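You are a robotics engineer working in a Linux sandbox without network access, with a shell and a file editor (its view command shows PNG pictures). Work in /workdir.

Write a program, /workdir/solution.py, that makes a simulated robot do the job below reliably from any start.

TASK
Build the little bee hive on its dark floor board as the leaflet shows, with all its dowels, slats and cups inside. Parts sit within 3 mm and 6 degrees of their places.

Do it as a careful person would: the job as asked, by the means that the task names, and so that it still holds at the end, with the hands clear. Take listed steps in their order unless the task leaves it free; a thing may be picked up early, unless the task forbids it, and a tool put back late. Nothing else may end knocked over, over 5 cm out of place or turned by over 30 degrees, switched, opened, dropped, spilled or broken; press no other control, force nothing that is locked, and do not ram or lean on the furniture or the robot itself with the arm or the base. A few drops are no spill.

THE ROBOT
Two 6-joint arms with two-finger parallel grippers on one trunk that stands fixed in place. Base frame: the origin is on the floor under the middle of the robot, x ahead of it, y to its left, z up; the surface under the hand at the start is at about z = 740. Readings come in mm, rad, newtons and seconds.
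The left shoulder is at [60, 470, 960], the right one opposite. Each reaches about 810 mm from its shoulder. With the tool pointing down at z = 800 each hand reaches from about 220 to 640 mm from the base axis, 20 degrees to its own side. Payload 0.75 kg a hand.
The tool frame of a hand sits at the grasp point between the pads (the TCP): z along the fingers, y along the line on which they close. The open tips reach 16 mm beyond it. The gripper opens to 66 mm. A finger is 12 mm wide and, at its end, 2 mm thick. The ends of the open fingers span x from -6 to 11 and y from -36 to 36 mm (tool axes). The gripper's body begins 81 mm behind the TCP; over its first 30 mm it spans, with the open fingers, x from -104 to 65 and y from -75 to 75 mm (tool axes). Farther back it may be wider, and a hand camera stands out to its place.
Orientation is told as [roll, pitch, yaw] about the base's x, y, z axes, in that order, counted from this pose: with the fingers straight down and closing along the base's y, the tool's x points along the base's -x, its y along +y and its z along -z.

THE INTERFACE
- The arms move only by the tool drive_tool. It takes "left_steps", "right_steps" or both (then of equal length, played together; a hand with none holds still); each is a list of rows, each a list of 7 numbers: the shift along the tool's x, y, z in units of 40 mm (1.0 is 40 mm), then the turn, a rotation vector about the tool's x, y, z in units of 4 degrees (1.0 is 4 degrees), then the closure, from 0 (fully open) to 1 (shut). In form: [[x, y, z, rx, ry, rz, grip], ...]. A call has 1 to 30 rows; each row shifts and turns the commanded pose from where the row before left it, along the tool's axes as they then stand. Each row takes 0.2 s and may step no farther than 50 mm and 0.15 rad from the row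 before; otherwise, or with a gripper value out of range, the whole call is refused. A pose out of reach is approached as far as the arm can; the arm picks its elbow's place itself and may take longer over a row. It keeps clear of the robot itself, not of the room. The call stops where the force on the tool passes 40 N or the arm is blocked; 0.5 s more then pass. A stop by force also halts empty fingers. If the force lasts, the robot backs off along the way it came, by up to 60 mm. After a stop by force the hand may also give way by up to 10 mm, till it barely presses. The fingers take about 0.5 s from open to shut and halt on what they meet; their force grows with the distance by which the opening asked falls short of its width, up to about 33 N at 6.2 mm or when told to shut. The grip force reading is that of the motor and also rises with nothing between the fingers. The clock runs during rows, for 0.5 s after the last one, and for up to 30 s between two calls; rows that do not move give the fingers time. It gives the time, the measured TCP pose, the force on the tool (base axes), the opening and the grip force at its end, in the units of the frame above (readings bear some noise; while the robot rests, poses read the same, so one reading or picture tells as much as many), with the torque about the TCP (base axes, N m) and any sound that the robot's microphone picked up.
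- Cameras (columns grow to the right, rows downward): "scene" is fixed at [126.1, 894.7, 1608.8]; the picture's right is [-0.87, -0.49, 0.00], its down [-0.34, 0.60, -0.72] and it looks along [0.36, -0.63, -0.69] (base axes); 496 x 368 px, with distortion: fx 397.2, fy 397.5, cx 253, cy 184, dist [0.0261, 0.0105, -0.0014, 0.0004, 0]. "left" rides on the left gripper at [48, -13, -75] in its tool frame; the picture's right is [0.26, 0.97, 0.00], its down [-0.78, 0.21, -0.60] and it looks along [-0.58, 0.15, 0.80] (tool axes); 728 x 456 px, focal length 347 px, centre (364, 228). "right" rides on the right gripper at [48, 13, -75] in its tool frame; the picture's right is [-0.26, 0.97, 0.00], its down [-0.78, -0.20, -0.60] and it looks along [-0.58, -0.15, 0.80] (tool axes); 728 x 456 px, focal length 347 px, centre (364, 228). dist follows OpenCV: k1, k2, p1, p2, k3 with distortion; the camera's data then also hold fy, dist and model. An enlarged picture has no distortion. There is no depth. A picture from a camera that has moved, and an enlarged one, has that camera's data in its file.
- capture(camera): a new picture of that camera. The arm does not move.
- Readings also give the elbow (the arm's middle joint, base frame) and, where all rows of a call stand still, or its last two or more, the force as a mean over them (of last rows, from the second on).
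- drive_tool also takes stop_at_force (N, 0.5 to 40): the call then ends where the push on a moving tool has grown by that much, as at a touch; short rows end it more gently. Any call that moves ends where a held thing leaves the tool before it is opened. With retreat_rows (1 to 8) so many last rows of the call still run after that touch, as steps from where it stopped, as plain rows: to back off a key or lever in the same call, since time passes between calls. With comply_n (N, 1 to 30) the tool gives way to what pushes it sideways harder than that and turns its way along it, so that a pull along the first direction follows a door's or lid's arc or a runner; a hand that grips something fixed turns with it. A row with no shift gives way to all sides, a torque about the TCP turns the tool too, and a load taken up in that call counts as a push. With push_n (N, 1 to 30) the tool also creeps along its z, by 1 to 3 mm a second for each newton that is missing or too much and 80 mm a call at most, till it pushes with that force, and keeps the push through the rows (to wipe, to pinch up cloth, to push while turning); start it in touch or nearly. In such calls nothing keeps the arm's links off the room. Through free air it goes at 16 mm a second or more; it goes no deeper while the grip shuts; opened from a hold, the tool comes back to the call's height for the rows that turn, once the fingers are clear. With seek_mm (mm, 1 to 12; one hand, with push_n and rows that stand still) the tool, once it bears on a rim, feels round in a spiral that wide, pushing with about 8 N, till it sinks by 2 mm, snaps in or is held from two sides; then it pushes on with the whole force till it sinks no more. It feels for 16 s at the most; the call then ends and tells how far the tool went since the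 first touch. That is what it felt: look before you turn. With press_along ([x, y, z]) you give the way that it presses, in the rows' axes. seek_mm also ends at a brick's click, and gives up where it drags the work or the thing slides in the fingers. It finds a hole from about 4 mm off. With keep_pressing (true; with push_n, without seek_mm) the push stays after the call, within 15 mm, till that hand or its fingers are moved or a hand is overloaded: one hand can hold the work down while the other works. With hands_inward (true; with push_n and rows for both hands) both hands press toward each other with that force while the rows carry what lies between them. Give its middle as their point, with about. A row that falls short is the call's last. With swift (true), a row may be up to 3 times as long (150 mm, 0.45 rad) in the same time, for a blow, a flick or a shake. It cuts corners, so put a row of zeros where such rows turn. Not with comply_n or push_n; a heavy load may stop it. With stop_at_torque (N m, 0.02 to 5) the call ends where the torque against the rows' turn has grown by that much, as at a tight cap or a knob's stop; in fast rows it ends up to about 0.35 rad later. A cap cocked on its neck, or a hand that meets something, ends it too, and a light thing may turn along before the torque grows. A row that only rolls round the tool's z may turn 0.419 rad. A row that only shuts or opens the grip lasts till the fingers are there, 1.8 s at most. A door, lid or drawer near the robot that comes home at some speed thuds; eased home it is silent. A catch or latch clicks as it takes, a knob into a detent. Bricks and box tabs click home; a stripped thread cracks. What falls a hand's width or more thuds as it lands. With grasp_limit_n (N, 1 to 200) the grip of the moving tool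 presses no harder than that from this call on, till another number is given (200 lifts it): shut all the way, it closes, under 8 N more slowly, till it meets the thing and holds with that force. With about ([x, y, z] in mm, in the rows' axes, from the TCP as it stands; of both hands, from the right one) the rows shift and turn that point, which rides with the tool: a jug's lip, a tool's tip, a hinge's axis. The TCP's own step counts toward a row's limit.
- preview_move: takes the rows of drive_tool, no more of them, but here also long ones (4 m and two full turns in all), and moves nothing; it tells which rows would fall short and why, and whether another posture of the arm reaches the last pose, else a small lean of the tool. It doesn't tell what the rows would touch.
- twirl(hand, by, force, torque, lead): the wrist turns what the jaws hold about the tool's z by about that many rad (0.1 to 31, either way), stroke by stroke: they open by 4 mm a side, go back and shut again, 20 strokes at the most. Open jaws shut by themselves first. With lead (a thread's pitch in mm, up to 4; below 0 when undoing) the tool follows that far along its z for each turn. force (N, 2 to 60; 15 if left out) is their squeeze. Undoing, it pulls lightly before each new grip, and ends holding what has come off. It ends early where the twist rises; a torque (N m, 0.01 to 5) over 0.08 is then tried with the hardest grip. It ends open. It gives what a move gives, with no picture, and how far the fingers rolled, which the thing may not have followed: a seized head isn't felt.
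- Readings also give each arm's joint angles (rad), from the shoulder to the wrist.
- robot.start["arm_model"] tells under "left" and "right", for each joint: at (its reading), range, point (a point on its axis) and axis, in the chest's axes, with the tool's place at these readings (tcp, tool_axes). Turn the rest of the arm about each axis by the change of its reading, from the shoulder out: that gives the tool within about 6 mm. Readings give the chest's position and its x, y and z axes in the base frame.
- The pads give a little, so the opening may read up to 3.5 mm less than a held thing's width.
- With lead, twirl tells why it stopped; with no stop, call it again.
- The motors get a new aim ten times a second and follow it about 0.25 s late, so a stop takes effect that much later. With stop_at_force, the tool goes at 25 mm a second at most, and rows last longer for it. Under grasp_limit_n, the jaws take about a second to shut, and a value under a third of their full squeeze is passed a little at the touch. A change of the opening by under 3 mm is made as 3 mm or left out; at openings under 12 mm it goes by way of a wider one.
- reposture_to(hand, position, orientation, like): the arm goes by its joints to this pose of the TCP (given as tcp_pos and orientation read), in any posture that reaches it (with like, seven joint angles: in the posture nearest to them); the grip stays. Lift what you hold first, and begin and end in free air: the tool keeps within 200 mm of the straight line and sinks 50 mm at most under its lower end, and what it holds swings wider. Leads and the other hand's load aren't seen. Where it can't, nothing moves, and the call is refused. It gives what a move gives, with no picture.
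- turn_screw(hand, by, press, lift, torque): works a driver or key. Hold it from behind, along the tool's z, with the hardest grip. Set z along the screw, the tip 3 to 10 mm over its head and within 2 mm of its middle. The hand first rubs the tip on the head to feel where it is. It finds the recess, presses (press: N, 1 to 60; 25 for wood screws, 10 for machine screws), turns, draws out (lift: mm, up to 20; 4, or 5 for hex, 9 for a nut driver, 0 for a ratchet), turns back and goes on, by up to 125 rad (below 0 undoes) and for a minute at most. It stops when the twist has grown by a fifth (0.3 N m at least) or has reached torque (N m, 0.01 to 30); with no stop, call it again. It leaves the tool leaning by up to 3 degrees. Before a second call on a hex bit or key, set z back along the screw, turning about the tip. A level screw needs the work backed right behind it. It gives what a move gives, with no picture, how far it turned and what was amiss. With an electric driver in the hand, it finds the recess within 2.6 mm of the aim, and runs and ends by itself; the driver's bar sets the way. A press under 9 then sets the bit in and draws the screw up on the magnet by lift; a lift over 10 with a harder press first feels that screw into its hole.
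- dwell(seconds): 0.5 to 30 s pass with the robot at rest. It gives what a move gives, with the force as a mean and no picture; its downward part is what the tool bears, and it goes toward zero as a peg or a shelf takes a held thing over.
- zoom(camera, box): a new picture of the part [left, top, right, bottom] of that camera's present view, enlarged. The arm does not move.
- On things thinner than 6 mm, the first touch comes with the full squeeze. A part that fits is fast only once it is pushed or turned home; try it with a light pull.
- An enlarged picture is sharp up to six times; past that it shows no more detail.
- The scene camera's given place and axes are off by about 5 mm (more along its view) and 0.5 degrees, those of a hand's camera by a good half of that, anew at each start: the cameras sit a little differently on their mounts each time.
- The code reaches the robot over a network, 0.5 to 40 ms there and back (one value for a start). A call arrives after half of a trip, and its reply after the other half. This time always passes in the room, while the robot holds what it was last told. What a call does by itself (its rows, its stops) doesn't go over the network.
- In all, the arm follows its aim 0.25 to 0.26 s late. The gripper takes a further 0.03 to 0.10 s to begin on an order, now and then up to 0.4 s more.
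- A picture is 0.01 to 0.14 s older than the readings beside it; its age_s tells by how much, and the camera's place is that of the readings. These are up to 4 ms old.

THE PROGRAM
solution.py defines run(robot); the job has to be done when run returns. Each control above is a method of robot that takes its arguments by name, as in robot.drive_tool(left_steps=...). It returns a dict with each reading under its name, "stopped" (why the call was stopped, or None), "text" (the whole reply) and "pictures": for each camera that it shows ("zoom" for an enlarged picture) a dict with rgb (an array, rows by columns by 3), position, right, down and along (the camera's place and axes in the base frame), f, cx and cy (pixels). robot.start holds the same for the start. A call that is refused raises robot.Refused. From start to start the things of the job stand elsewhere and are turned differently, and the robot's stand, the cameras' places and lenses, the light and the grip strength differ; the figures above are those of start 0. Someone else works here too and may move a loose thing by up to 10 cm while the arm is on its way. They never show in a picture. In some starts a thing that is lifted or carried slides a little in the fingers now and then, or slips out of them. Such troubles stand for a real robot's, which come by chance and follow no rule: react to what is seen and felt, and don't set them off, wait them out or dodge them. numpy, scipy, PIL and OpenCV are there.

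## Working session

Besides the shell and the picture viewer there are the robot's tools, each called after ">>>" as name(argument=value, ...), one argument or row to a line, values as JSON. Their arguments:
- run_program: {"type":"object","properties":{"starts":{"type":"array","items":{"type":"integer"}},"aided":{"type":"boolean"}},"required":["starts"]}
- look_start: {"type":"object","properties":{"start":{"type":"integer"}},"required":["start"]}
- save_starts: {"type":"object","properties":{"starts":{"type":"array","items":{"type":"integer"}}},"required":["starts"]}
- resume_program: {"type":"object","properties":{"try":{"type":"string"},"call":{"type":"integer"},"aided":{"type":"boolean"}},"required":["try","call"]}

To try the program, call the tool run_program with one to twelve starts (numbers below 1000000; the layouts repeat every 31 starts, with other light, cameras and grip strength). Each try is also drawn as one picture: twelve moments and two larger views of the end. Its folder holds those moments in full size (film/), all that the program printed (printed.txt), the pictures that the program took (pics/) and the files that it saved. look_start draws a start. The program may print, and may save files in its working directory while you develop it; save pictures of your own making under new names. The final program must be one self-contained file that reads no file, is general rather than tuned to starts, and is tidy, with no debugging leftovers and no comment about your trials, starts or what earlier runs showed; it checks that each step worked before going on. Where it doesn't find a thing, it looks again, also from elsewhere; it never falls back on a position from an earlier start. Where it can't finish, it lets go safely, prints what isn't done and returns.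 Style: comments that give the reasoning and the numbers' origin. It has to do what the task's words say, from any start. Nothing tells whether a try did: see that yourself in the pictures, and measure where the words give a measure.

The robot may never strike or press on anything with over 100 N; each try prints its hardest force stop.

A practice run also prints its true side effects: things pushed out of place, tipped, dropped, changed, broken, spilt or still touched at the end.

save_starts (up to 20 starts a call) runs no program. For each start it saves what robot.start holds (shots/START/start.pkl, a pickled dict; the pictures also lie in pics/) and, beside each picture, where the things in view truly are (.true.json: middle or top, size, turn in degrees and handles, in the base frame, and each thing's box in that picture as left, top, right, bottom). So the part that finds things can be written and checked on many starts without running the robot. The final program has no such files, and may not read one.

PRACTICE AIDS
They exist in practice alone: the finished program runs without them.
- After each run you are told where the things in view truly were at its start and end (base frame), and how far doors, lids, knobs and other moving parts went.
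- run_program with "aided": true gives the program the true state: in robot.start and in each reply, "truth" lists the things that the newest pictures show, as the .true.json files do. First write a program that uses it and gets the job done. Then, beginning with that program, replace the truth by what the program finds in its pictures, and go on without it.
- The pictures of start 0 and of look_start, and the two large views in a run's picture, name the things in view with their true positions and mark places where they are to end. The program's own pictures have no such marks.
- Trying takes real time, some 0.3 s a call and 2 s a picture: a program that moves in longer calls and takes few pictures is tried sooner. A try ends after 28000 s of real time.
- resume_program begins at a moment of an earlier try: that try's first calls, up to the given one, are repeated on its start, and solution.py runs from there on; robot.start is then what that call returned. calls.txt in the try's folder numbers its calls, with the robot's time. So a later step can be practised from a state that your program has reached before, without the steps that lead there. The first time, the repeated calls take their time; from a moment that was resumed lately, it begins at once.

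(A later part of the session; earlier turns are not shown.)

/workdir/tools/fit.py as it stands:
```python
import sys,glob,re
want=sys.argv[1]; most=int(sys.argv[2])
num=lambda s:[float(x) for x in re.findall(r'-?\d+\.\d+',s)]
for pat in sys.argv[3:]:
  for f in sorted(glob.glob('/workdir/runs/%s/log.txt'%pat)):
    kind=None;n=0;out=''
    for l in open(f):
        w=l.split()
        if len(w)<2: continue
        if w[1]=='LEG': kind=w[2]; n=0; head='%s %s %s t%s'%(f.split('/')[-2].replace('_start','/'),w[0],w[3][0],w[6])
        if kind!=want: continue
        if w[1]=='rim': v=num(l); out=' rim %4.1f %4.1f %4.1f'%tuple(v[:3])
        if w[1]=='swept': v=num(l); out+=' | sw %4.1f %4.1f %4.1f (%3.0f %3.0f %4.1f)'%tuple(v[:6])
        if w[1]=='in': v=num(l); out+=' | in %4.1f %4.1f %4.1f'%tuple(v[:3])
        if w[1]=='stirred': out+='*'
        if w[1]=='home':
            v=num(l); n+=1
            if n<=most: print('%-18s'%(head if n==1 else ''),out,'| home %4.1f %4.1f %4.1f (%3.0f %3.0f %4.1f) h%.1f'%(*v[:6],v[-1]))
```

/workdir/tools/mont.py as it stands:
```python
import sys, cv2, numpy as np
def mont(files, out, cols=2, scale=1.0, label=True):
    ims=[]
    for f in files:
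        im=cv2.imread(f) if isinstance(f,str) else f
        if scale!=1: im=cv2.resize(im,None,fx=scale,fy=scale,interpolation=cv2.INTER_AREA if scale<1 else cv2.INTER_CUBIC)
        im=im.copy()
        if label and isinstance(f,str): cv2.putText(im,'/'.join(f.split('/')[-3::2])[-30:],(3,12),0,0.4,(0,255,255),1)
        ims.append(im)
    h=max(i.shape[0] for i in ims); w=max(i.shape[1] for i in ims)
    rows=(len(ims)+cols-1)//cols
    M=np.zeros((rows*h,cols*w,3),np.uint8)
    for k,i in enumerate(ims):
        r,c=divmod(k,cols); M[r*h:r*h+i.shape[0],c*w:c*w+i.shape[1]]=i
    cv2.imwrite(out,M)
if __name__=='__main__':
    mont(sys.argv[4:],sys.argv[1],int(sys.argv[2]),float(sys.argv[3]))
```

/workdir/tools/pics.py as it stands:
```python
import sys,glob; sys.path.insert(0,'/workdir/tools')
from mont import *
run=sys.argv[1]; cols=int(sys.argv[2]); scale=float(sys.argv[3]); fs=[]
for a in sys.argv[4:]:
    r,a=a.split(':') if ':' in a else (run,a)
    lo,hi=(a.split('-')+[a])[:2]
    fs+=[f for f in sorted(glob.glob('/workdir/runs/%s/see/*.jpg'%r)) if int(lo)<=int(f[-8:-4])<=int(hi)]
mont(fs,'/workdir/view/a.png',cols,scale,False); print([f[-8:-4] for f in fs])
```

```bash
cd /workdir; grep -E "RESULT|Trouble|Error" runs/030_start65/log.txt | cut -d' ' -f3- | sort -k2,2n -k4,4n -k6,6n; sed -i 's/45:570/45:573/' tools/cup_dev.py; cp tools/cup_dev.py solution.py
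```

```text
sq 12 rel 0 push 0.5 side 0 ok True h 0.0 pivot 0 head -15 room 12 gap 27.3 left
sq 12 rel 0 push 2 side 0 ok False h 7.2 pivot 16 head -15 room 12 gap 26.6 left
sq 12 rel 0 push 2 side 2.5 ok True h 0.1 pivot 0 head -15 room 12 gap 27.3 left
sq 12 rel 0 push 5 side 0 ok False h 8.7 pivot 17 head -15 room 12 gap 26.9 left
sq 12 rel 90 push 0.5 side 0 ok True h 2.2 pivot 0 head -45 room 7 gap 26.9 left
sq 12 rel 90 push 2 side 0 ok True h 0.2 pivot -0 head -15 room 10 gap 27.3 left
sq 12 rel 90 push 2 side 2.5 ok True h 0.1 pivot -0 head -15 room 10 gap 27.3 left
sq 12 rel 90 push 5 side 0 ok False h 6.5 pivot 6 head -45 room 9 gap 26.9 left
sq 12 rel 180 push 0.5 side 0 ok True h 0.0 pivot -0 head -15 room 5 gap 27.3 left
sq 12 rel 180 push 2 side 0 ok True h -0.2 pivot -0 head -15 room 5 gap 26.9 left
sq 12 rel 180 push 2 side 2.5 ok True h -0.1 pivot -1 head -44 room 6 gap 27.3 left
sq 12 rel 180 push 5 side 0 ok True h -0.2 pivot -1 head -15 room 8 gap 27.3 left
sq 12 rel 270 push 0.5 side 0 ok False h 7.0 pivot 0 head -15 room 2 gap 27.3 left
sq 12 rel 270 push 2 side 0 ok True h 1.7 pivot 4 head -45 room 4 gap 26.9 left
sq 12 rel 270 push 2 side 2.5 ok False h 7.3 pivot 5 head -44 room 5 gap 27.3 left
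sq 12 rel 270 push 5 side 0 ok True h 0.1 pivot -0 head -15 room -2 gap 26.9 left
sq 200 rel 0 push 0.5 side 0 ok True h 0.7 pivot 0 head -45 room 12 gap 26.2 left
sq 200 rel 0 push 2 side 0 ok True h -0.2 pivot -0 head -45 room 12 gap 26.2 left
sq 200 rel 0 push 2 side 2.5 ok True h 0.2 pivot 1 head -45 room 12 gap 26.2 left
sq 200 rel 0 push 5 side 0 ok True h -0.0 pivot -0 head -45 room 12 gap 26.2 left
sq 200 rel 90 push 0.5 side 0 ok True h 0.1 pivot 0 head -44 room 9 gap 26.6 left
sq 200 rel 90 push 2 side 0 ok False h 6.2 pivot 1 head -45 room 10 gap 26.2 left
sq 200 rel 90 push 2 side 2.5 ok True h 1.6 pivot 1 head -44 room 10 gap 26.2 left
sq 200 rel 90 push 5 side 0 ok False h 6.5 pivot 2 head -45 room 10 gap 26.2 left
sq 200 rel 180 push 0.5 side 0 ok True h 3.0 pivot -0 head -45 room 4 gap 26.2 left
sq 200 rel 180 push 2 side 0 ok True h -0.1 pivot -0 head -45 room 3 gap 26.2 left
sq 200 rel 180 push 2 side 2.5 ok True h 0.1 pivot 0 head -44 room 4 gap 26.2 left
sq 200 rel 180 push 5 side 0 ok True h 0.0 pivot -0 head -44 room 4 gap 26.2 left
sq 200 rel 270 push 0.5 side 0 ok True h 0.3 pivot 0 head -45 room 3 gap 26.2 left
sq 200 rel 270 push 2 side 0 ok True h 1.4 pivot -0 head -45 room 2 gap 26.2 left
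sq 200 rel 270 push 2 side 2.5 ok True h 2.9 pivot -0 head -45 room 2 gap 26.2 left
sq 200 rel 270 push 5 side 0 ok True h 0.2 pivot 0 head -45 room 3 gap 26.2 left
```

>>> resume_program(
  try="029_start45",
  call=573,
  aided=true,
)

```text
start 45: the program ran to its end; ended at 1420 s after 438 calls; force stops 0; side effects: hive cup2 is still touched; picture: runs/031_start45/film.png
truly, at the start (base frame, mm): nest box middle [612.0, 330.0, 770.0], turned -91.0 degrees; brood box middle [515.0, 593.0, 765.0], turned -66.0 degrees; honey box middle [676.0, -154.0, 762.0], turned -75.0 degrees; hive lid middle [552.0, -460.0, 759.0], turned -80.0 degrees; hive dowel middle [328.0, 76.0, 755.0], turned -25.0 degrees; hive dowel middle [569.0, 226.0, 755.0], turned -4.0 degrees; hive dowel middle [507.0, 215.0, 755.0], turned 64.0 degrees; hive dowel middle [315.0, 447.0, 755.0], turned 170.0 degrees; hive dowel middle [417.0, 29.0, 755.0], turned 142.0 degrees; entrance plate middle [332.0, 320.0, 765.0], turned 47.0 degrees; bamboo slat middle [490.0, -134.0, 756.0], turned -104.0 degrees; bamboo slat middle [480.0, -174.0, 756.0], turned -104.0 degrees; bamboo slat middle [470.0, -214.0, 756.0], turned -104.0 degrees; feeder cup middle [330.0, -322.0, 753.0], turned 135.0 degrees; feeder cup middle [355.0, -267.0, 753.0], turned 0.0 degrees; vent bung middle [392.0, 149.0, 754.0], turned 63.0 degrees
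truly, at the end (base frame, mm): nest box middle [542.0, 72.0, 800.0], turned -89.0 degrees; brood box middle [546.0, 74.0, 855.0], turned -89.0 degrees; honey box middle [545.0, 75.0, 902.0], turned -89.0 degrees; hive lid middle [552.0, -460.0, 759.0], turned -80.0 degrees; feeder cup middle [330.0, -322.0, 753.0], turned 135.0 degrees; feeder cup middle [531.0, 103.0, 932.0], turned -112.0 degrees; hive floor middle [542.0, 71.0, 755.0], turned -90.0 degrees; dowel block middle [415.0, 275.0, 749.0], turned -90.0 degrees; slat rest middle [480.0, -174.0, 746.0], turned -104.0 degrees
```

>>> resume_program(
  try="029_start35",
  call=547,
  aided=true,
)

```text
start 35: the program ran to its end; ended at 1294 s after 439 calls; force stops 0; side effects: hive cup1 is still touched; picture: runs/032_start35/film.png
truly, at the start (base frame, mm): nest box middle [618.0, 181.0, 770.0], turned -85.0 degrees; brood box middle [560.0, 429.0, 765.0], turned 142.0 degrees; honey box middle [742.0, -234.0, 762.0], turned 6.0 degrees; hive lid middle [642.0, -491.0, 759.0], turned 154.0 degrees; hive dowel middle [356.0, 24.0, 755.0], turned 127.0 degrees; hive dowel middle [330.0, 270.0, 755.0], turned -101.0 degrees; hive dowel middle [361.0, 340.0, 755.0], turned -43.0 degrees; hive dowel middle [303.0, -25.0, 755.0], turned 118.0 degrees; hive dowel middle [504.0, 263.0, 755.0], turned 34.0 degrees; hive dowel middle [319.0, 441.0, 755.0], turned 2.0 degrees; entrance plate middle [370.0, -113.0, 765.0], turned 55.0 degrees; bamboo slat middle [419.0, -202.0, 756.0], turned -58.0 degrees; bamboo slat middle [441.0, -237.0, 756.0], turned -58.0 degrees; bamboo slat middle [463.0, -272.0, 756.0], turned -58.0 degrees; feeder cup middle [485.0, -353.0, 753.0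], turned 126.0 degrees; feeder cup middle [307.0, -273.0, 753.0], turned -107.0 degrees
truly, at the end (base frame, mm): nest box middle [542.0, -32.0, 800.0], turned -90.0 degrees; brood box middle [546.0, -34.0, 855.0], turned -90.0 degrees; honey box middle [544.0, -35.0, 902.0], turned -90.0 degrees; hive lid middle [642.0, -491.0, 759.0], turned 154.0 degrees; hive dowel middle [502.0, -103.0, 831.0], turned 105.0 degrees; hive dowel middle [500.0, 35.0, 881.0], turned 166.0 degrees; hive dowel middle [502.0, 37.0, 831.0], turned -135.0 degrees; hive dowel middle [500.0, -105.0, 881.0], turned 106.0 degrees; hive dowel middle [503.0, 39.0, 771.0], turned 75.0 degrees; entrance plate middle [456.0, -33.0, 799.0], turned -90.0 degrees; bamboo slat middle [547.0, -32.0, 825.0], turned -90.0 degrees; bamboo slat middle [547.0, -68.0, 825.0], turned 90.0 degrees; bamboo slat middle [547.0, 4.0, 825.0], turned -90.0 degrees; feeder cup middle [530.0, -9.0, 929.0], turned 7.0 degrees; feeder cup middle [307.0, -273.0, 753.0], turned -107.0 degrees; vent bung middle [392.0, 297.0, 754.0], turned -120.0 degrees
```

```bash
cd /workdir; for r in 031_start45 032_start35; do echo $r; grep -E "RESULT|Trouble|Error" runs/$r/log.txt | cut -d' ' -f3- | sort -k2,2n -k4,4n -k6,6n | cut -c1-80; done
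```

```text
031_start45
sq 12 rel 0 push 0.5 side 0 ok True h -0.3 pivot -0 head -90 room 9 gap 27.4 lef
sq 12 rel 0 push 2 side 0 ok True h -0.5 pivot 0 head -90 room 9 gap 27.4 left
sq 12 rel 0 push 2 side 2.5 ok True h -0.5 pivot 0 head -90 room 9 gap 27.4 left
sq 12 rel 0 push 5 side 0 ok True h -0.7 pivot -0 head -90 room 9 gap 27.4 left
sq 12 rel 90 push 0.5 side 0 ok True h -0.4 pivot 0 head -90 room 5 gap 27.4 lef
sq 12 rel 90 push 2 side 0 ok True h 0.3 pivot 2 head -90 room 7 gap 27.4 left
sq 12 rel 90 push 2 side 2.5 ok False h 6.5 pivot 0 head -90 room 7 gap 27.4 lef
sq 12 rel 90 push 5 side 0 ok True h -0.3 pivot -0 head -90 room 6 gap 27.4 left
sq 12 rel 180 push 0.5 side 0 ok False h 6.5 pivot 0 head -90 room -2 gap 27.4 l
sq 12 rel 180 push 2 side 0 ok True h -0.6 pivot -0 head -90 room -2 gap 27.4 le
sq 12 rel 180 push 2 side 2.5 ok True h -0.6 pivot -0 head -91 room -2 gap 27.4 
sq 12 rel 180 push 5 side 0 ok True h -0.6 pivot -0 head -90 room -2 gap 27.4 le
sq 12 rel 270 push 0.5 side 0 ok True h -0.6 pivot 0 head -90 room 7 gap 27.4 le
sq 12 rel 270 push 2 side 0 ok True h -0.6 pivot 0 head -90 room 7 gap 27.4 left
sq 12 rel 270 push 2 side 2.5 ok True h -0.5 pivot 0 head -90 room 7 gap 27.4 le
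sq 12 rel 270 push 5 side 0 ok True h -0.4 pivot 0 head -90 room 5 gap 27.4 left
sq 200 rel 0 push 0.5 side 0 ok True h -0.4 pivot 0 head -90 room 11 gap 26.8 le
sq 200 rel 0 push 2 side 0 ok True h -0.5 pivot 0 head -90 room 11 gap 26.8 left
sq 200 rel 0 push 2 side 2.5 ok True h -0.5 pivot 0 head -90 room 11 gap 26.8 le
sq 200 rel 0 push 5 side 0 ok True h -0.3 pivot 0 head -90 room 11 gap 26.8 left
sq 200 rel 90 push 0.5 side 0 ok True h -0.1 pivot 0 head -90 room 9 gap 26.8 le
sq 200 rel 90 push 2 side 0 ok True h -0.3 pivot 0 head -90 room 9 gap 26.6 left
sq 200 rel 90 push 2 side 2.5 ok True h -0.3 pivot 0 head -90 room 9 gap 26.8 le
sq 200 rel 90 push 5 side 0 ok True h -0.4 pivot 0 head -90 room 9 gap 26.8 left
sq 200 rel 180 push 0.5 side 0 ok True h -0.5 pivot 0 head -90 room 4 gap 26.8 l
sq 200 rel 180 push 2 side 0 ok True h -0.4 pivot 0 head -90 room 4 gap 26.8 lef
sq 200 rel 180 push 2 side 2.5 ok True h -0.3 pivot 0 head -90 room 4 gap 26.8 l
sq 200 rel 180 push 5 side 0 ok True h -0.3 pivot 0 head -90 room 4 gap 26.8 lef
sq 200 rel 270 push 0.5 side 0 ok True h -0.2 pivot 0 head -90 room 9 gap 26.8 l
sq 200 rel 270 push 2 side 0 ok True h -0.4 pivot 0 head -90 room 9 gap 26.6 lef
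sq 200 rel 270 push 2 side 2.5 ok True h 0.1 pivot 0 head -90 room 9 gap 26.8 le
sq 200 rel 270 push 5 side 0 ok True h -0.6 pivot 0 head -90 room 9 gap 26.8 lef
032_start35
sq 12 rel 0 push 0.5 side 0 ok True h -0.3 pivot -0 head 15 room 13 gap 27.5 rig
sq 12 rel 0 push 2 side 0 ok True h -0.3 pivot -0 head 15 room 13 gap 27.5 right
sq 12 rel 0 push 2 side 2.5 ok True h -0.3 pivot 0 head 15 room 12 gap 27.5 righ
sq 12 rel 0 push 5 side 0 ok True h -0.1 pivot -0 head 15 room 13 gap 27.2 right
sq 12 rel 90 push 0.5 side 0 ok True h -0.3 pivot -0 head 15 room 5 gap 27.5 rig
sq 12 rel 90 push 2 side 0 ok True h -0.4 pivot -0 head 15 room 4 gap 27.5 right
sq 12 rel 90 push 2 side 2.5 ok True h -0.4 pivot -0 head 15 room 4 gap 27.5 rig
sq 12 rel 90 push 5 side 0 ok True h -0.3 pivot -0 head 15 room 4 gap 27.5 right
sq 12 rel 180 push 0.5 side 0 ok True h -0.3 pivot -0 head 15 room 4 gap 27.5 ri
sq 12 rel 180 push 2 side 0 ok True h 0.1 pivot 0 head 15 room 4 gap 27.5 right
sq 12 rel 180 push 2 side 2.5 ok True h -0.0 pivot -0 head 15 room 4 gap 27.2 ri
sq 12 rel 180 push 5 side 0 ok True h -0.2 pivot -0 head 14 room 4 gap 27.2 righ
sq 12 rel 270 push 0.5 side 0 ok True h 0.1 pivot 0 head 15 room 10 gap 27.5 rig
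sq 12 rel 270 push 2 side 0 ok True h 0.0 pivot 0 head 15 room 10 gap 27.5 right
sq 12 rel 270 push 2 side 2.5 ok True h 0.1 pivot 0 head 15 room 10 gap 27.5 rig
sq 12 rel 270 push 5 side 0 ok False h 7.7 pivot 18 head 14 room 10 gap 27.2 rig
sq 200 rel 0 push 0.5 side 0 ok True h -0.2 pivot 0 head 15 room 13 gap 26.6 rig
sq 200 rel 0 push 2 side 0 ok True h -0.3 pivot 0 head 15 room 12 gap 26.6 right
sq 200 rel 0 push 2 side 2.5 ok True h -0.3 pivot -0 head 15 room 13 gap 26.6 ri
sq 200 rel 0 push 5 side 0 ok True h 0.0 pivot 0 head 15 room 12 gap 26.6 right
sq 200 rel 90 push 0.5 side 0 ok True h -0.2 pivot -0 head 15 room 5 gap 26.6 ri
sq 200 rel 90 push 2 side 0 ok True h -0.4 pivot 0 head 14 room 5 gap 26.6 right
sq 200 rel 90 push 2 side 2.5 ok True h -0.3 pivot 0 head 15 room 4 gap 26.6 rig
sq 200 rel 90 push 5 side 0 ok True h -0.4 pivot 0 head 15 room 4 gap 26.6 right
sq 200 rel 180 push 0.5 side 0 ok True h -0.1 pivot 0 head 14 room 5 gap 26.6 ri
sq 200 rel 180 push 2 side 0 ok True h 0.1 pivot -0 head 15 room 5 gap 26.6 righ
sq 200 rel 180 push 2 side 2.5 ok True h -0.1 pivot 0 head 15 room 5 gap 26.6 ri
sq 200 rel 180 push 5 side 0 ok True h -0.4 pivot 0 head 15 room 5 gap 26.6 righ
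sq 200 rel 270 push 0.5 side 0 ok True h 0.1 pivot 0 head 15 room 11 gap 26.6 ri
sq 200 rel 270 push 2 side 0 ok True h 0.2 pivot 0 head 15 room 10 gap 26.6 righ
sq 200 rel 270 push 2 side 2.5 ok True h -0.2 pivot -0 head 15 room 11 gap 26.6 
sq 200 rel 270 push 5 side 0 ok False h 6.7 pivot 0 head 14 room 11 gap 26.6 rig
```

```bash
cd /workdir && python3 tools/fit.py lid 3 '029*' '027*' | head -30; echo; python3 tools/fit.py nest 3 '029*' '027*' | head -30; echo; python3 tools/fit.py honey 3 '029*' | head -18;  echo; python3 tools/fit.py plate 4 '029*' '027*' | head -24
```

```text
029/35 991 r t28    rim  0.1 -0.3 -1.0 | sw -1.0 -0.5  3.7 (  1   2  0.1) | in -0.2 -0.8  2.9 | home  0.1  0.9  3.0 (  2  -0  0.3) h5.7
                    rim -0.4 -0.7  1.6 | sw  0.9 -0.9  3.2 ( -2  -1 -0.2) | in  0.1 -0.4 -0.2 | home  0.3 -0.3  0.2 (  1   0 -0.4) h1.0
029/42 587 r t28    rim  1.1  1.0 -1.8 | sw  1.6  1.0  2.8 ( -2   1 -0.0) | in  0.8 -0.7  0.6 | home  0.9 -0.0  0.5 (  1   0  0.3) h1.2
029/45 1021 r t54   rim  0.8 -1.4 -0.7 | sw -1.6 -3.3  1.4 (  1  -1 -0.2) | in -0.0 -1.3  0.7 | home  0.6 -0.5  0.4 ( -0  -0 -0.4) h0.6
029/46 750 r t35    rim  0.2 -0.1 -2.2 | sw  1.1 -0.4  0.7 ( -2   1  0.3) | in  0.4 -1.1 -0.8 | home  0.4 -1.3  0.5 ( -0   0  0.0) h1.1
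029/50 602 l t20    rim -0.8  0.3 -1.8 | sw -0.1  0.2  3.2 ( -1   2 -0.3) | in -0.3  0.2 -0.2 | home -0.3 -0.2  0.1 ( -1   0 -0.2) h1.4
029/62 635 l t10    rim  0.4  0.0 -1.3 | sw  0.1 -1.0  3.9 ( -1   1 -0.2) | in  0.0  0.1  2.6 | home -0.1 -0.7  2.9 ( -2  -0  0.5) h5.1
                    rim  0.8 -0.4 -0.5 | sw  1.6 -0.8  2.4 (  2   2  0.0) | in  0.3  0.3 -0.6 | home  0.3  0.2  0.1 (  0   0 -0.0) h0.3
029/65 1148 r t41   rim  0.1 -1.4  1.3 | sw -0.9 -1.1  2.3 (  1   2  0.4) | in -0.4 -1.9  2.4 | home -0.2  0.2  2.8 (  3   0  0.3) h6.0
                    rim -0.3 -0.6 -2.8 | sw -0.4 -2.1  4.2 ( -2  -1 -0.1) | in -0.4 -2.2  0.0 | home -0.2 -1.1  0.3 (  1   0 -0.0) h1.6
029/69 612 r t50    rim -0.3 -0.7 -2.6 | sw -1.5 -1.9  2.0 (  1  -1 -0.1) | in -0.6 -1.1  1.7 | home -0.3 -0.0  0.2 (  0   0  0.1) h1.2
029/75 614 r t35    rim -0.8 -1.1 -3.1 | sw  1.2  0.2  3.3 ( -2   2  0.1) | in  0.2 -1.6 -0.4 | home  0.9 -1.2  0.0 (  1  -0  0.4) h0.9
029/78 963 r t50    rim -0.9 -0.6 -2.3 | sw -1.9 -3.3  0.5 (  1  -1 -0.2) | in  0.2 -1.6 -0.0 | home  0.5 -1.4  0.2 ( -0   0 -0.4) h0.4
029/79 578 l t10    rim -1.2  0.2 -1.6 | sw  0.9  0.5  3.4 ( -1   2 -0.2) | in  0.7  0.6 -0.2 | home  0.8  0.7 -0.2 (  0   0 -0.1) h0.3
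027/32 651 l t10    rim -1.0  0.1 -3.3 | sw  0.9 -1.6  3.7 ( -2   2 -0.3) | in  0.1  0.2  3.1 | home -0.1 -0.4  3.1 ( -2   0  0.2) h5.7
                    rim  0.4 -0.3 -1.6 | sw  1.6 -1.0  2.6 (  2   2  0.1) | in  0.4 -0.0  0.5 | home  0.6 -0.2  0.5 ( -0   0 -0.0) h0.9
027/37 609 l t28    rim -1.5  0.3 -0.5 | sw  0.8 -1.0  4.4 ( -1   1 -0.3) | in  1.1 -0.5  3.1 | home  1.1 -1.6  3.1 ( -2   0  0.1) h5.6
                    rim  0.5 -0.1  0.0 | sw  3.0  1.8  4.3 (  2   1  0.0) | in  1.8  1.4  3.0 | home  1.7  2.2  3.2 (  2  -0  0.2) h5.1
                    rim  0.4  1.0 -1.4 | sw -1.9  1.1  3.0 ( -1  -1 -0.2) | in -0.6  1.3  0.5 | home -0.1  0.7  0.2 ( -0   0 -0.5) h0.7
027/40 680 r t54    rim -0.9  1.6  0.9 | sw -3.0  1.9  6.8 (  1   1  0.5) | in -2.5  2.8  6.6 | home -2.3  2.6  7.0 (  0  -0  0.2) h7.4
                    rim  0.7 -0.9 -1.5 | sw  1.2 -1.2  4.2 ( -2  -2 -0.0) | in -0.1 -1.4  1.7 | home  0.3 -1.0  1.7 (  0  -1  0.0) h2.7
027/49 631 l t46    rim  1.2 -0.4  0.6 | sw  0.1 -1.4  3.7 ( -1   1 -0.3) | in  0.5 -0.6  2.6 | home  0.2 -1.7  2.9 ( -2  -0  0.1) h5.5
                    rim -1.2  0.0  0.8 | sw  3.6  0.8  4.1 (  2   1 -0.3) | in  2.5  0.4  2.7 | home  1.7  1.4  2.9 (  2  -0  0.3) h4.8
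                    rim  0.2 -0.1 -0.6 | sw -1.7  2.4  3.1 ( -1  -1 -0.1) | in -0.1  2.5  0.5 | home -0.0  1.9  0.2 ( -0   0 -0.1) h0.5

029/35 120 l t35    rim  0.3  1.1 -0.9 | sw -2.2  1.9 11.0 (  0   0 -0.1) | in -1.9  2.4  8.6 | home -0.3  1.2 -0.0 ( -0  -0  0.0) h0.3
029/41 141 l t20    rim  0.5  0.3  1.3 | sw -1.7  1.7 14.5 (  0   0  0.4) | in -1.3  2.7 13.7 | home -2.9  2.7 10.7 ( -0   6 -0.1) h20.9
                    rim  0.4  0.5  0.3 | sw -1.3  1.4 14.6 (  0   0  0.1) | in -1.2  0.9 12.9 | home -0.6  0.8  0.7 ( -0  -0 -0.3) h1.1
029/42 122 l t28    rim -0.1  1.2 -1.2 | sw -1.0  0.8 15.7 ( -0   0  0.0) | in -0.9  0.0 14.8* | home -1.5  0.3  2.1 ( -0   1 -0.3) h3.5
029/45 120 l t20    rim -0.1 -0.1 -1.9 | sw -0.2  2.1 14.0 (  0   0  0.2) | in  0.2  2.5 13.6 | home -1.5  1.3 10.5 ( -0   7  0.3) h21.7
                    rim -0.4  1.0 -1.6 | sw -1.8  1.9 15.2 (  0   0  0.1) | in -1.2  1.1 14.3* | home -1.2  0.6  0.1 (  0  -0 -0.3) h0.7
029/46 120 l t35    rim  0.2  0.1 -1.7 | sw -2.2  2.5  9.8 (  0   1  0.1) | in -2.1  2.6  7.2 | home -0.9  1.5  0.3 ( -0  -0 -0.0) h0.5
029/50 123 l t20    rim -1.5  0.2 -3.2 | sw -1.6  1.7 11.6 (  0   0  0.1) | in -1.5  1.5  9.9 | home -0.3  1.0  0.3 ( -0  -0  0.1) h0.7
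029/62 120 l t10    rim -0.1  1.0 -1.0 | sw -1.8  1.4 15.1 (  0   0  0.1) | in -1.8  2.1 13.5 | home -2.5 -0.3 10.6 ( -0   7  0.4) h21.8
                    rim  0.5  0.6 -0.3 | sw -1.3  1.9 13.7 (  0   0  0.1) | in -1.6  2.3  9.7 | home -0.7  0.8  0.2 ( -0  -0  0.1) h0.7
029/65 126 l t20    rim -1.0 -0.6 -1.1 | sw -2.6  1.6 12.6 (  0   1  0.0) | in -2.4  1.7  8.7 | home -0.6  0.6 -0.8 (  0  -0 -0.1) h-0.6
029/69 120 l t41    rim  0.0 -0.4 -2.2 | sw -2.6  0.6 10.7 (  0   1  0.1) | in -2.4  1.1  7.5 | home -1.1  1.1  0.3 ( -0   0  0.0) h0.4
029/75 120 l t20    rim -0.3 -0.8 -0.0 | sw -2.5  1.9 12.0 (  0   0  0.0) | in -2.3  1.9  9.7 | home -0.8  1.2  0.6 ( -0  -0  0.2) h1.1
029/78 124 l t20    rim  0.4 -0.3  0.5 | sw -1.8  1.3 14.9 (  0   0  0.2) | in -0.7  1.5 13.9 | home -1.8  2.1 11.0 ( -0   7  0.0) h22.2
029/78 187 l t-0    rim  0.6 -0.0 -3.1 | sw -2.5  2.9 11.6 (  1   1  0.3) | in -1.7  2.5 11.6 | home -2.3  1.2 10.6 ( -0   7  0.0) h22.1
                    rim -0.1  1.2  0.6 | sw -1.4  2.1 15.3 (  0   0  0.1) | in -0.8  1.7 14.7* | home -0.2  1.4 10.5 ( -0   7  0.4) h21.5
                    rim -0.0 -0.5  1.0 | sw  0.4  0.1 16.1 ( -0   0  0.4) | in  1.4  0.4 15.1* | home -1.0  0.7 10.8 ( -0   7  0.0) h22.0
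029/78 266 l t10    rim  0.1  0.5 -1.7 | sw -2.3  1.7 10.9 (  0   0  0.1) | in -2.3  1.4  9.1 | home -1.1  1.0  0.4 ( -0   0 -0.0) h0.5
029/79 119 l t10    rim -0.4  0.3 -1.2 | sw -0.3 -0.1 15.1 ( -0   0  0.2) | in  0.4 -0.4 14.7* | home -0.3 -0.7 -0.6 ( -0  -0  0.0) h0.5
027/32 121 l t10    rim -0.8  0.5 -1.4 | sw -2.1  2.4 14.7 (  0   0  0.2) | in -0.8  2.1 14.5* | home -1.5 -0.3 10.1 ( -0   7  0.1) h20.8
                    rim -0.3  0.0 -0.6 | sw -2.1  2.2 13.3 (  0   0 -0.2) | in -2.8  2.4  9.7 | home -1.0  1.1 -0.0 ( -0  -0 -0.1) h0.3
027/37 121 l t10    rim -0.1 -0.8 -1.0 | sw -0.5 -0.4 12.7 ( -0   0  0.0) | in -0.6 -0.5 10.2 | home -0.5 -0.6  0.2 (  0   0 -0.0) h0.9
027/40 128 l t10    rim -0.9  0.4 -0.9 | sw -1.9  1.5 14.9 (  0   0 -0.0) | in -2.0  1.8 12.7 | home -2.3 -0.0 10.0 ( -0   7 -0.0) h20.9
                    rim  0.4 -0.5 -1.8 | sw -1.4  2.1 12.9 (  1   0 -0.1) | in -2.4  2.4 10.6 | home -1.3  0.7  0.1 ( -0  -0 -0.1) h0.6
027/49 125 l t10    rim  0.9  0.8  0.3 | sw -1.3  1.3 15.2 (  0   0  0.2) | in  0.4  1.0 15.2** | home -0.6  0.4  0.2 ( -0  -0 -0.0) h0.7

029/35 507 r t20    rim -0.6 -0.2 -1.2 | sw -0.5 -1.4 14.3 ( -0   0 -0.1) | in -1.0 -1.7  9.6 | home  0.3 -1.0 -0.5 ( -0   0 -0.6) h-0.1
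029/42 456 r t20    rim  0.6  0.3 -1.5 | sw -0.6 -1.4 12.5 ( -0   0 -0.1) | in  0.5 -1.4 10.3 | home  0.1 -0.9  9.7 (  0   7  0.3) h19.9
                    rim  0.5 -0.4 -0.1 | sw -1.3 -2.8 11.0 ( -1   0 -0.2) | in -1.4 -2.7  8.8 | home -1.0 -1.3  0.5 ( -0   0 -0.1) h0.7
029/45 503 l t20    rim  0.4  0.2 -0.5 | sw -0.5  1.6 14.5 (  0   0  0.2) | in  0.3  0.7 13.9 | home  1.1  0.7  9.4 ( -0   7 -0.1) h19.4
                    rim  0.1 -0.2 -0.9 | sw -2.0  2.0 10.3 (  1   0 -0.0) | in -1.7  1.9  8.1 | home -0.6  0.8 -0.5 ( -0  -0  0.1) h-0.3
029/46 438 r t20    rim  1.3  0.2  0.2 | sw -1.2 -2.6  9.0 ( -1   1 -0.1) | in -1.3 -2.2  7.5 | home -0.2  0.4 -0.3 ( -0   0  0.7) h0.7
029/50 438 r t41    rim  0.1 -0.6 -2.0 | sw -1.8 -2.9  8.5 ( -1   1 -0.1) | in -1.7 -2.9  8.5 | home -0.1 -1.8  0.1 (  0   0 -0.0) h0.8
029/62 489 r t50    rim  0.2 -0.5 -0.1 | sw -1.2 -3.0  7.0 ( -1   1  0.1) | in -1.3 -2.6  6.1 | home  1.1 -0.8 -0.1 ( -0   0 -0.2) h0.3
029/65 478 r t35    rim  0.4 -0.2 -0.4 | sw -1.7 -1.9  9.1 ( -1   1 -0.0) | in -1.7 -2.2  6.6 | home  0.1 -1.2 -0.3 ( -0   0  0.0) h-0.0
029/69 476 l t10    rim  0.1 -0.3 -3.1 | sw -1.7  0.5 12.4 (  0   0  0.0) | in -1.9  1.8  7.9 | home -0.8  0.9 -0.3 (  0   0 -0.0) h0.1
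029/75 476 r t20    rim -1.1 -0.4 -1.6 | sw -2.1 -2.0  9.1 ( -1   1  0.0) | in -1.7 -2.2  7.1 | home  0.4 -1.4 -0.1 ( -0   0 -0.1) h-0.1
029/78 667 l t20    rim -0.3  0.2 -2.1 | sw -1.1  0.8 16.4 (  0   0  0.0) | in -1.5  1.4 13.7 | home -0.4 -1.6  8.5 (  6  -0 -1.0) h16.6
                    rim  0.1  0.2  0.1 | sw -2.0  0.1 13.9 (  0   0 -0.2) | in -2.4 -0.1 11.4 | home  1.4 -0.0  8.1 (  6  -0  0.1) h16.3
                    rim -0.7  0.5 -1.8 | sw -1.1  0.7 15.1 (  0   0 -0.1) | in -0.1  0.5 15.3** | home -0.7  0.6  8.3 (  6  -0  0.3) h16.6
029/79 467 l t28    rim -0.5 -0.6 -0.8 | sw -0.9  0.1 14.8 ( -0   0 -0.0) | in -0.6  0.1 13.3 | home -0.1  0.7  0.7 ( -0  -0  0.1) h1.4

029/35 145 r t-10   rim  0.7 -0.1  0.2 | sw  0.6 -0.9 17.9 ( -5  -2 -0.2) | in -0.6 -1.2 17.0 | home -0.8  0.1 15.2 ( -1   0 -0.7) h15.4
029/41 178 l t10    rim  0.5  0.9 -1.4 | sw  2.1 -2.6 27.4 ( -4  -3 -0.3) | in  1.7 -2.4 28.7 | home  0.3 -2.0 28.5 ( -1  -0  0.2) h28.9
                    rim  1.6 -0.0  1.2 | sw -0.1 -0.3 17.5 (  4  -3 -0.2) | in -1.8  0.6 18.0 | home -0.9  0.1 16.9 (  1  -0 -0.4) h17.2
029/42 147 l t0     rim  1.3  1.0  1.1 | sw  0.4  1.9 21.9 ( -4  -3 -0.1) | in  0.1  2.2 19.5 | home -0.5  0.2 17.3 ( -0   0  0.7) h17.3
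029/45 157 l t10    rim  1.1 -0.2  0.3 | sw  0.5 -2.3 27.6 ( -4  -3 -0.3) | in  0.9 -2.5 28.8 | home -0.4 -2.9 29.2 ( -1   0  0.4) h29.5
                    rim  0.8  1.7 -0.8 | sw -0.4  0.6 18.9 (  4  -3 -0.2) | in -0.9  0.8 17.2 | home -0.2 -0.6 17.2 ( -0  -0 -0.2) h17.4
029/46 146 r t20    rim -0.1 -1.4 -1.1 | sw -0.4  0.4 17.8 ( -5  -2  0.3) | in -1.9 -0.1 17.9 | home -0.2  0.4 18.4 ( -1   0  0.0) h18.8
029/50 149 l t10    rim -0.1  1.0  0.1 | sw  0.9  1.3 23.1 ( -4  -3 -0.2) | in  0.1  1.6 21.4 | home -0.4  0.2 18.3 ( -0  -0  0.3) h18.5
029/62 159 l t-0    rim -0.8 -0.2  0.1 | sw  1.5  1.4 22.5 ( -4  -3  0.0) | in  0.4  2.3 20.2 | home -0.7  0.1 15.9 (  0   0  1.0) h15.9
029/65 150 l t10    rim  0.4  0.2  1.9 | sw -1.6  1.8 23.2 ( -4  -2 -0.2) | in -1.4  1.7 19.3 | home -0.8  0.6 16.4 ( -0  -0  0.3) h16.5
029/69 151 l t10    rim  0.4 -0.5  1.4 | sw  0.9 -2.0 27.1 ( -4  -3 -0.1) | in  1.0 -2.4 28.1 | home -0.2 -2.4 28.8 ( -1  -0 -0.0) h29.1
                    rim  1.1  1.1  1.2 | sw  0.2  0.9 19.2 (  5  -3 -0.0) | in -0.2  1.1 17.7 | home -0.5 -0.3 17.9 ( -1   0  0.1) h18.1
029/75 145 l t10    rim -0.0  1.0 -0.3 | sw  0.2  1.3 23.9 ( -4  -3 -0.2) | in -0.4  1.3 19.8 | home  0.2 -0.8 17.6 ( -0   0  0.4) h17.8
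029/78 292 l t10    rim -0.1 -0.6  1.7 | sw -0.1  1.2 23.3 ( -4  -3 -0.2) | in -0.7  1.9 19.7 | home  0.0 -0.1 19.1 ( -0  -0  0.4) h19.2
029/79 146 l t-0    rim  0.2  0.6  0.4 | sw  1.6  0.4 22.9 ( -4  -3 -0.0) | in  0.3  2.1 20.9 | home -0.6 -0.9 16.7 ( -1   0  0.6) h17.1
027/32 155 l t20    rim  0.3 -0.8  1.0 | sw  0.3  1.5 22.1 ( -4  -2 -0.4) | in -0.3  1.0 19.7 | home -0.9 -0.4 15.7 (  0   0  0.9) h15.9
027/37 145 l t10    rim -0.8 -1.7  0.2 | sw  1.9  0.8 23.4 ( -4  -3 -0.3) | in  0.4  0.7 20.1 | home -1.0 -0.3 15.2 ( -0   0  0.8) h15.2
027/40 164 l t10    rim -0.8 -0.4 -1.0 | sw  1.1  1.3 22.5 ( -4  -3 -0.3) | in  0.3  1.9 19.9 | home -0.6 -0.9 18.4 ( -0   0  0.8) h18.5
027/49 151 l t10    rim -0.0  0.3  0.6 | sw  0.9 -1.9 26.9 ( -4  -3 -0.2) | in  0.9 -2.1 28.1 | home  0.4 -2.4 28.5 ( -1  -0 -0.0) h28.7
                    rim  1.3 -0.5 -0.3 | sw  2.7  1.3 27.2 (  4  -3 -0.0) | in  1.8 -0.8 27.6 | home  0.5  0.6 28.0 ( -0  -1 -0.6) h28.1
                    rim  0.5  0.0 -0.0 | sw  0.4 -4.7 28.8 ( -4  -3 -0.3) | in  0.5 -4.9 29.7 | home  0.3 -5.0 30.0 ( -1  -0 -0.4) h30.3
                    rim  0.7 -0.5 -0.9 | sw  0.2 -0.3 20.2 (  4  -3  0.0) | in -1.4  0.1 19.4 | home -0.2 -1.4 19.5 (  0  -0  0.5) h19.6
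```

```bash
cd /workdir && cp -r src old/src029 && cat tools/ed.py; grep -h " ways " runs/029*/log.txt | sed -E 's/.*\[ *//; s/ .*//; s/\]//' | sort -n | head -12 | tr '\n' ' '; grep -B8 -A3 "bung isn't in the hand" runs/029_start35/log.txt | cut -c1-120 | head -24;  grep -B8 -A3 "lid isn't in the hand" runs/029_start78/log.txt | cut -c1-120 | head -14; grep -B8 -A3 "nest isn't in the hand" runs/029_start78/log.txt | cut -c1-120 | head -14
```

```text
def sub(f,a,b):
    s=open('/workdir/src/'+f.replace('.py','')+'.py').read(); assert s.count(a)==1,(f,a,s.count(a)); open('/workdir/src/'+f.replace('.py','')+'.py','w').write(s.replace(a,b))
def span(f,a,b,new):
    """replaces from a up to (not including) b; b=None: to the end"""
    s=open('/workdir/src/'+f.replace('.py','')+'.py').read(); assert s.count(a)==1,(f,a,s.count(a)); i=s.index(a); j=len(s) if b is None else s.index(b,i)
    open('/workdir/src/'+f.replace('.py','')+'.py','w').write(s[:i]+new+s[j:])
19.5 19.9 23.7 24.7 28.7 30.0 30.0 30.0 30.0 30.0 30.0 30.0 1033  down [-0.2 -0.6 -0.3  0.2 -0.0  0.1] [-2.9  0.6  2.0]
1034  gap 22.1 [ 0.8 -1.2 -0.5  0.0 -0.2  0.3]
1036   see pick ne98/26 fl80/64 tr91/294 bu63/94
1036    slid [-0.0 -0.0 -0.9 -0.0 -0.3  0.0]
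1036 CHECKPOINT picked t=1620 cpu=107
1038 travel left 39 [ 0.1 -0.3 -0.4 -0.0  0.1  0.2]
1039   see run li68/273 bu54/96
1039   refit bung 54/100
1039 TROUBLE the bung isn't in the hand as it was taken
1040 travel left 26 [ 0.7 -0.3 -1.7 -0.2 -0.3  0.0]
1041   see set_down ne91/55 br84/41 ho99/24 fl92/176 tr81/13 re73/30 bu53/99
1041   refit bung 54/96
1041 TROUBLE the bung isn't in the hand as it was taken
1042 travel left 2 [-1.0  0.5 -2.5  0.2  0.3  0.2]
1043   see set_down ne91/55 br84/42 ho99/23 fl92/173 tr77/11 re71/29 bu55/98
1043   refit bung 56/97
942  down [-0.3  2.4 -0.1 -0.1 -0.1  0.2] [-6.0 -2.7  0.8]
943  gap 17.9 [ 0.8  3.1  0.4  0.1 -0.2 -0.1]
945   see pick li68/257
945    slid [ 0.4  0.1 -0.1  0.5  0.2  0.2]
945 CHECKPOINT picked t=1515 cpu=108
947 travel right 46 [ 1.8 -0.6  0.9 -0.1  0.1 -0.3]
948   see run li58/262
948   refit lid 53/260
948 TROUBLE the lid isn't in the hand as it was taken
949 travel right 21 [ 0.5 -0.9 -1.4  0.1  0.5 -0.2]
950   see set_down ne95/20 li60/262 br74/35 ho84/43 fl96/28 tr99/8 re87/39
950   refit lid 59/263
152   see attempt ne87/214
152    slid [ 0.0 -0.0 -0.0 -0.0  0.1 -0.0]
152  rim [-0.3  1.4 -1.1 -0.0  0.3  0.1] F [ 0.0  0.9 -1.6] h 19.1
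153  rim [0.2 0.5 0.7 0.1 0.1 0.2] F [ 1.0 -0.9 -1.1] h 20.7
154  swept [-1.9  1.5 14.9  0.2  0.4  0.1] F [-1.3  1.5  1.4] h 15.7
155  in [-1.9  1.7 12.8  0.3  0.4  0.0] F [-1.0  2.3  2.9] h 13.7
157   see attempt ne45/223
157   refit nest 43/170
157 TROUBLE the nest isn't in the hand as it was taken
159 travel left 15 [-1.4  3.0  0.6 -0.1 -0.0  0.2]
160   see set_down ne85/209 fl81/10 tr89/226 pl74/68 bu80/44 do2/6 do71/105
160   see set_down ne49/214 tr85/238 pl43/117 bu80/44 do1/7 do70/105
```

```bash
cd /workdir && cat > /tmp/sh.py <<'E'
import glob,re,collections,numpy as np
S=collections.defaultdict(list)
for f in sorted(glob.glob('/workdir/runs/02[079]*/log.txt')):
    kind=None
    for l in open(f):
        w=l.split()
        if len(w)<3: continue
        if w[1]=='LEG': kind=w[2]
        if w[1]=='see' and kind and w[2] in('take_hold','hover','down','pick','run','attempt','set_down'):
            c=[(int(a),int(b)) for k,a,b in re.findall(r'([a-z]{2})(\d+)/(\d+)',l) if k==kind[:2] and int(b)>30]
            if c: S[kind,w[2] in('take_hold','hover','down')].append((max(c,key=lambda x:x[1])[0],f.split('/')[-2][:3]+f.split('/')[-2][9:],w[0]))
        if w[1]=='refit': 
            a,b=map(int,w[3].split('/'))
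            if b>10: S[w[2],'refit'].append((a,f.split('/')[-2][:3]+f.split('/')[-2][9:],w[0]))
for k in sorted(S,key=str):
    v=sorted(S[k]); a=np.array([x[0] for x in v]); print(k,len(a),np.percentile(a,[2,10,50]).round(),' '.join('%d@%s:%s'%x for x in v[:6]))
E
python3 /tmp/sh.py; python3 tools/pics.py 029_start78 2 1 945 948 029_start35:1036 029_start35:1039
```

```text
('brood', 'refit') 58 [80. 81. 86.] 77@02737:395 80@02749:410 81@0204:415 81@0204:415 81@02732:452 81@02732:452
('brood', False) 69 [77. 81. 88.] 49@02975:395 76@02946:359 78@02946:364 78@02969:394 79@02962:433 80@02950:376
('brood', True) 65 [45. 83. 89.] 5@02737:364 41@02965:400 54@0203:357 80@02969:382 81@0202:435 83@02749:362
('bung', 'refit') 59 [54. 75. 85.] 54@02935:1039 54@02935:1041 56@02935:1043 56@02935:1063 60@02965:1191 64@02935:1065
('bung', False) 64 [54. 62. 73.] 53@02935:1041 54@02935:1039 54@02935:1065 55@02935:1043 58@02935:1063 60@02965:1191
('bung', True) 54 [65. 68. 75.] 60@02935:1060 65@02935:1056 65@02946:782 66@02935:1033 67@02014:643 68@0204:615
('cup', 'refit') 126 [74. 80. 89.] 8@02014:502 9@02031:483 72@02016:521 75@02978:773 76@02978:773 76@02978:833
('cup', False) 274 [62. 81. 91.] 37@02945:665 38@02945:584 50@02935:729 55@02935:557 56@02935:635 60@02965:811
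('cup', True) 199 [ 7. 87. 93.] 2@02978:799 3@02014:502 4@02031:483 7@02749:562 7@02950:489 36@0203:492
('dowel', 'refit') 333 [63. 68. 81.] 45@0202:139 51@02978:521 60@0202:510 60@02749:345 61@02737:121 62@02978:521
('dowel', False) 359 [70. 75. 84.] 57@02941:85 65@02978:505 66@02946:107 68@02978:111 69@02950:110 69@02969:107
('dowel', True) 342 [62. 69. 80.] 55@0205:324 58@02749:413 60@0204:322 60@02732:98 60@02962:319 61@02978:106
('honey', 'refit') 67 [40. 45. 89.] 40@02941:757 40@02941:828 41@02941:778 43@02941:739 44@02941:796 45@02941:671
('honey', False) 86 [66. 77. 82.] 29@02941:577 54@02978:713 71@02942:449 73@02942:451 74@02749:490 76@02975:471
('honey', True) 101 [20. 29. 87.] 20@02941:778 20@02941:796 20@02941:846 21@02941:725 21@02941:864 22@02941:707
('lid', 'refit') 74 [54. 58. 78.] 43@02016:605 53@02978:948 56@0202:653 56@02978:985 57@02012:556 58@02012:560
('lid', False) 98 [59. 60. 66.] 58@02950:597 58@02978:948 59@02969:621 59@02969:623 59@02969:626 59@02978:985
('lid', True) 78 [60. 63. 70.] 56@0207:600 59@02969:618 60@0202:650 61@02031:541 61@02950:591 62@02942:589
('nest', 'refit') 62 [57. 82. 87.] 43@02978:157 54@02978:181 69@02978:239 81@02749:151 81@02749:151 82@0204:146
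('nest', False) 97 [46. 66. 85.] 38@02941:153 45@02978:157 46@02945:138 49@02978:160 58@02978:239 62@02978:255
('nest', True) 63 [63. 86. 92.] 54@02978:181 63@02978:193 65@02978:189 78@02978:269 81@02978:273 82@02946:126
('plate', 'refit') 56 [50. 80. 86.] 44@0205:180 47@02737:170 77@02749:201 78@02749:201 79@02975:170 79@02975:170
('plate', False) 76 [78. 81. 85.] 77@02749:182 78@02749:160 78@02749:178 78@02749:186 78@02978:301 80@02749:170
('plate', True) 58 [73. 77. 83.] 72@02749:153 73@02978:294 75@02012:153 76@02965:152 76@02975:147 77@0202:199
('slat', 'refit') 164 [70. 73. 89.] 38@0209:302 68@02749:225 70@02946:205 70@02965:293 71@02017:202 71@0203:305
('slat', False) 324 [67. 73. 84.] 61@02950:259 65@02950:251 65@02969:285 66@02732:236 66@02950:291 67@02732:257
('slat', True) 244 [70. 75. 81.] 5@02941:286 69@0204:284 69@02941:267 69@02978:325 70@02012:261 70@0202:229
['0945', '0948', '1036', '1039']
```

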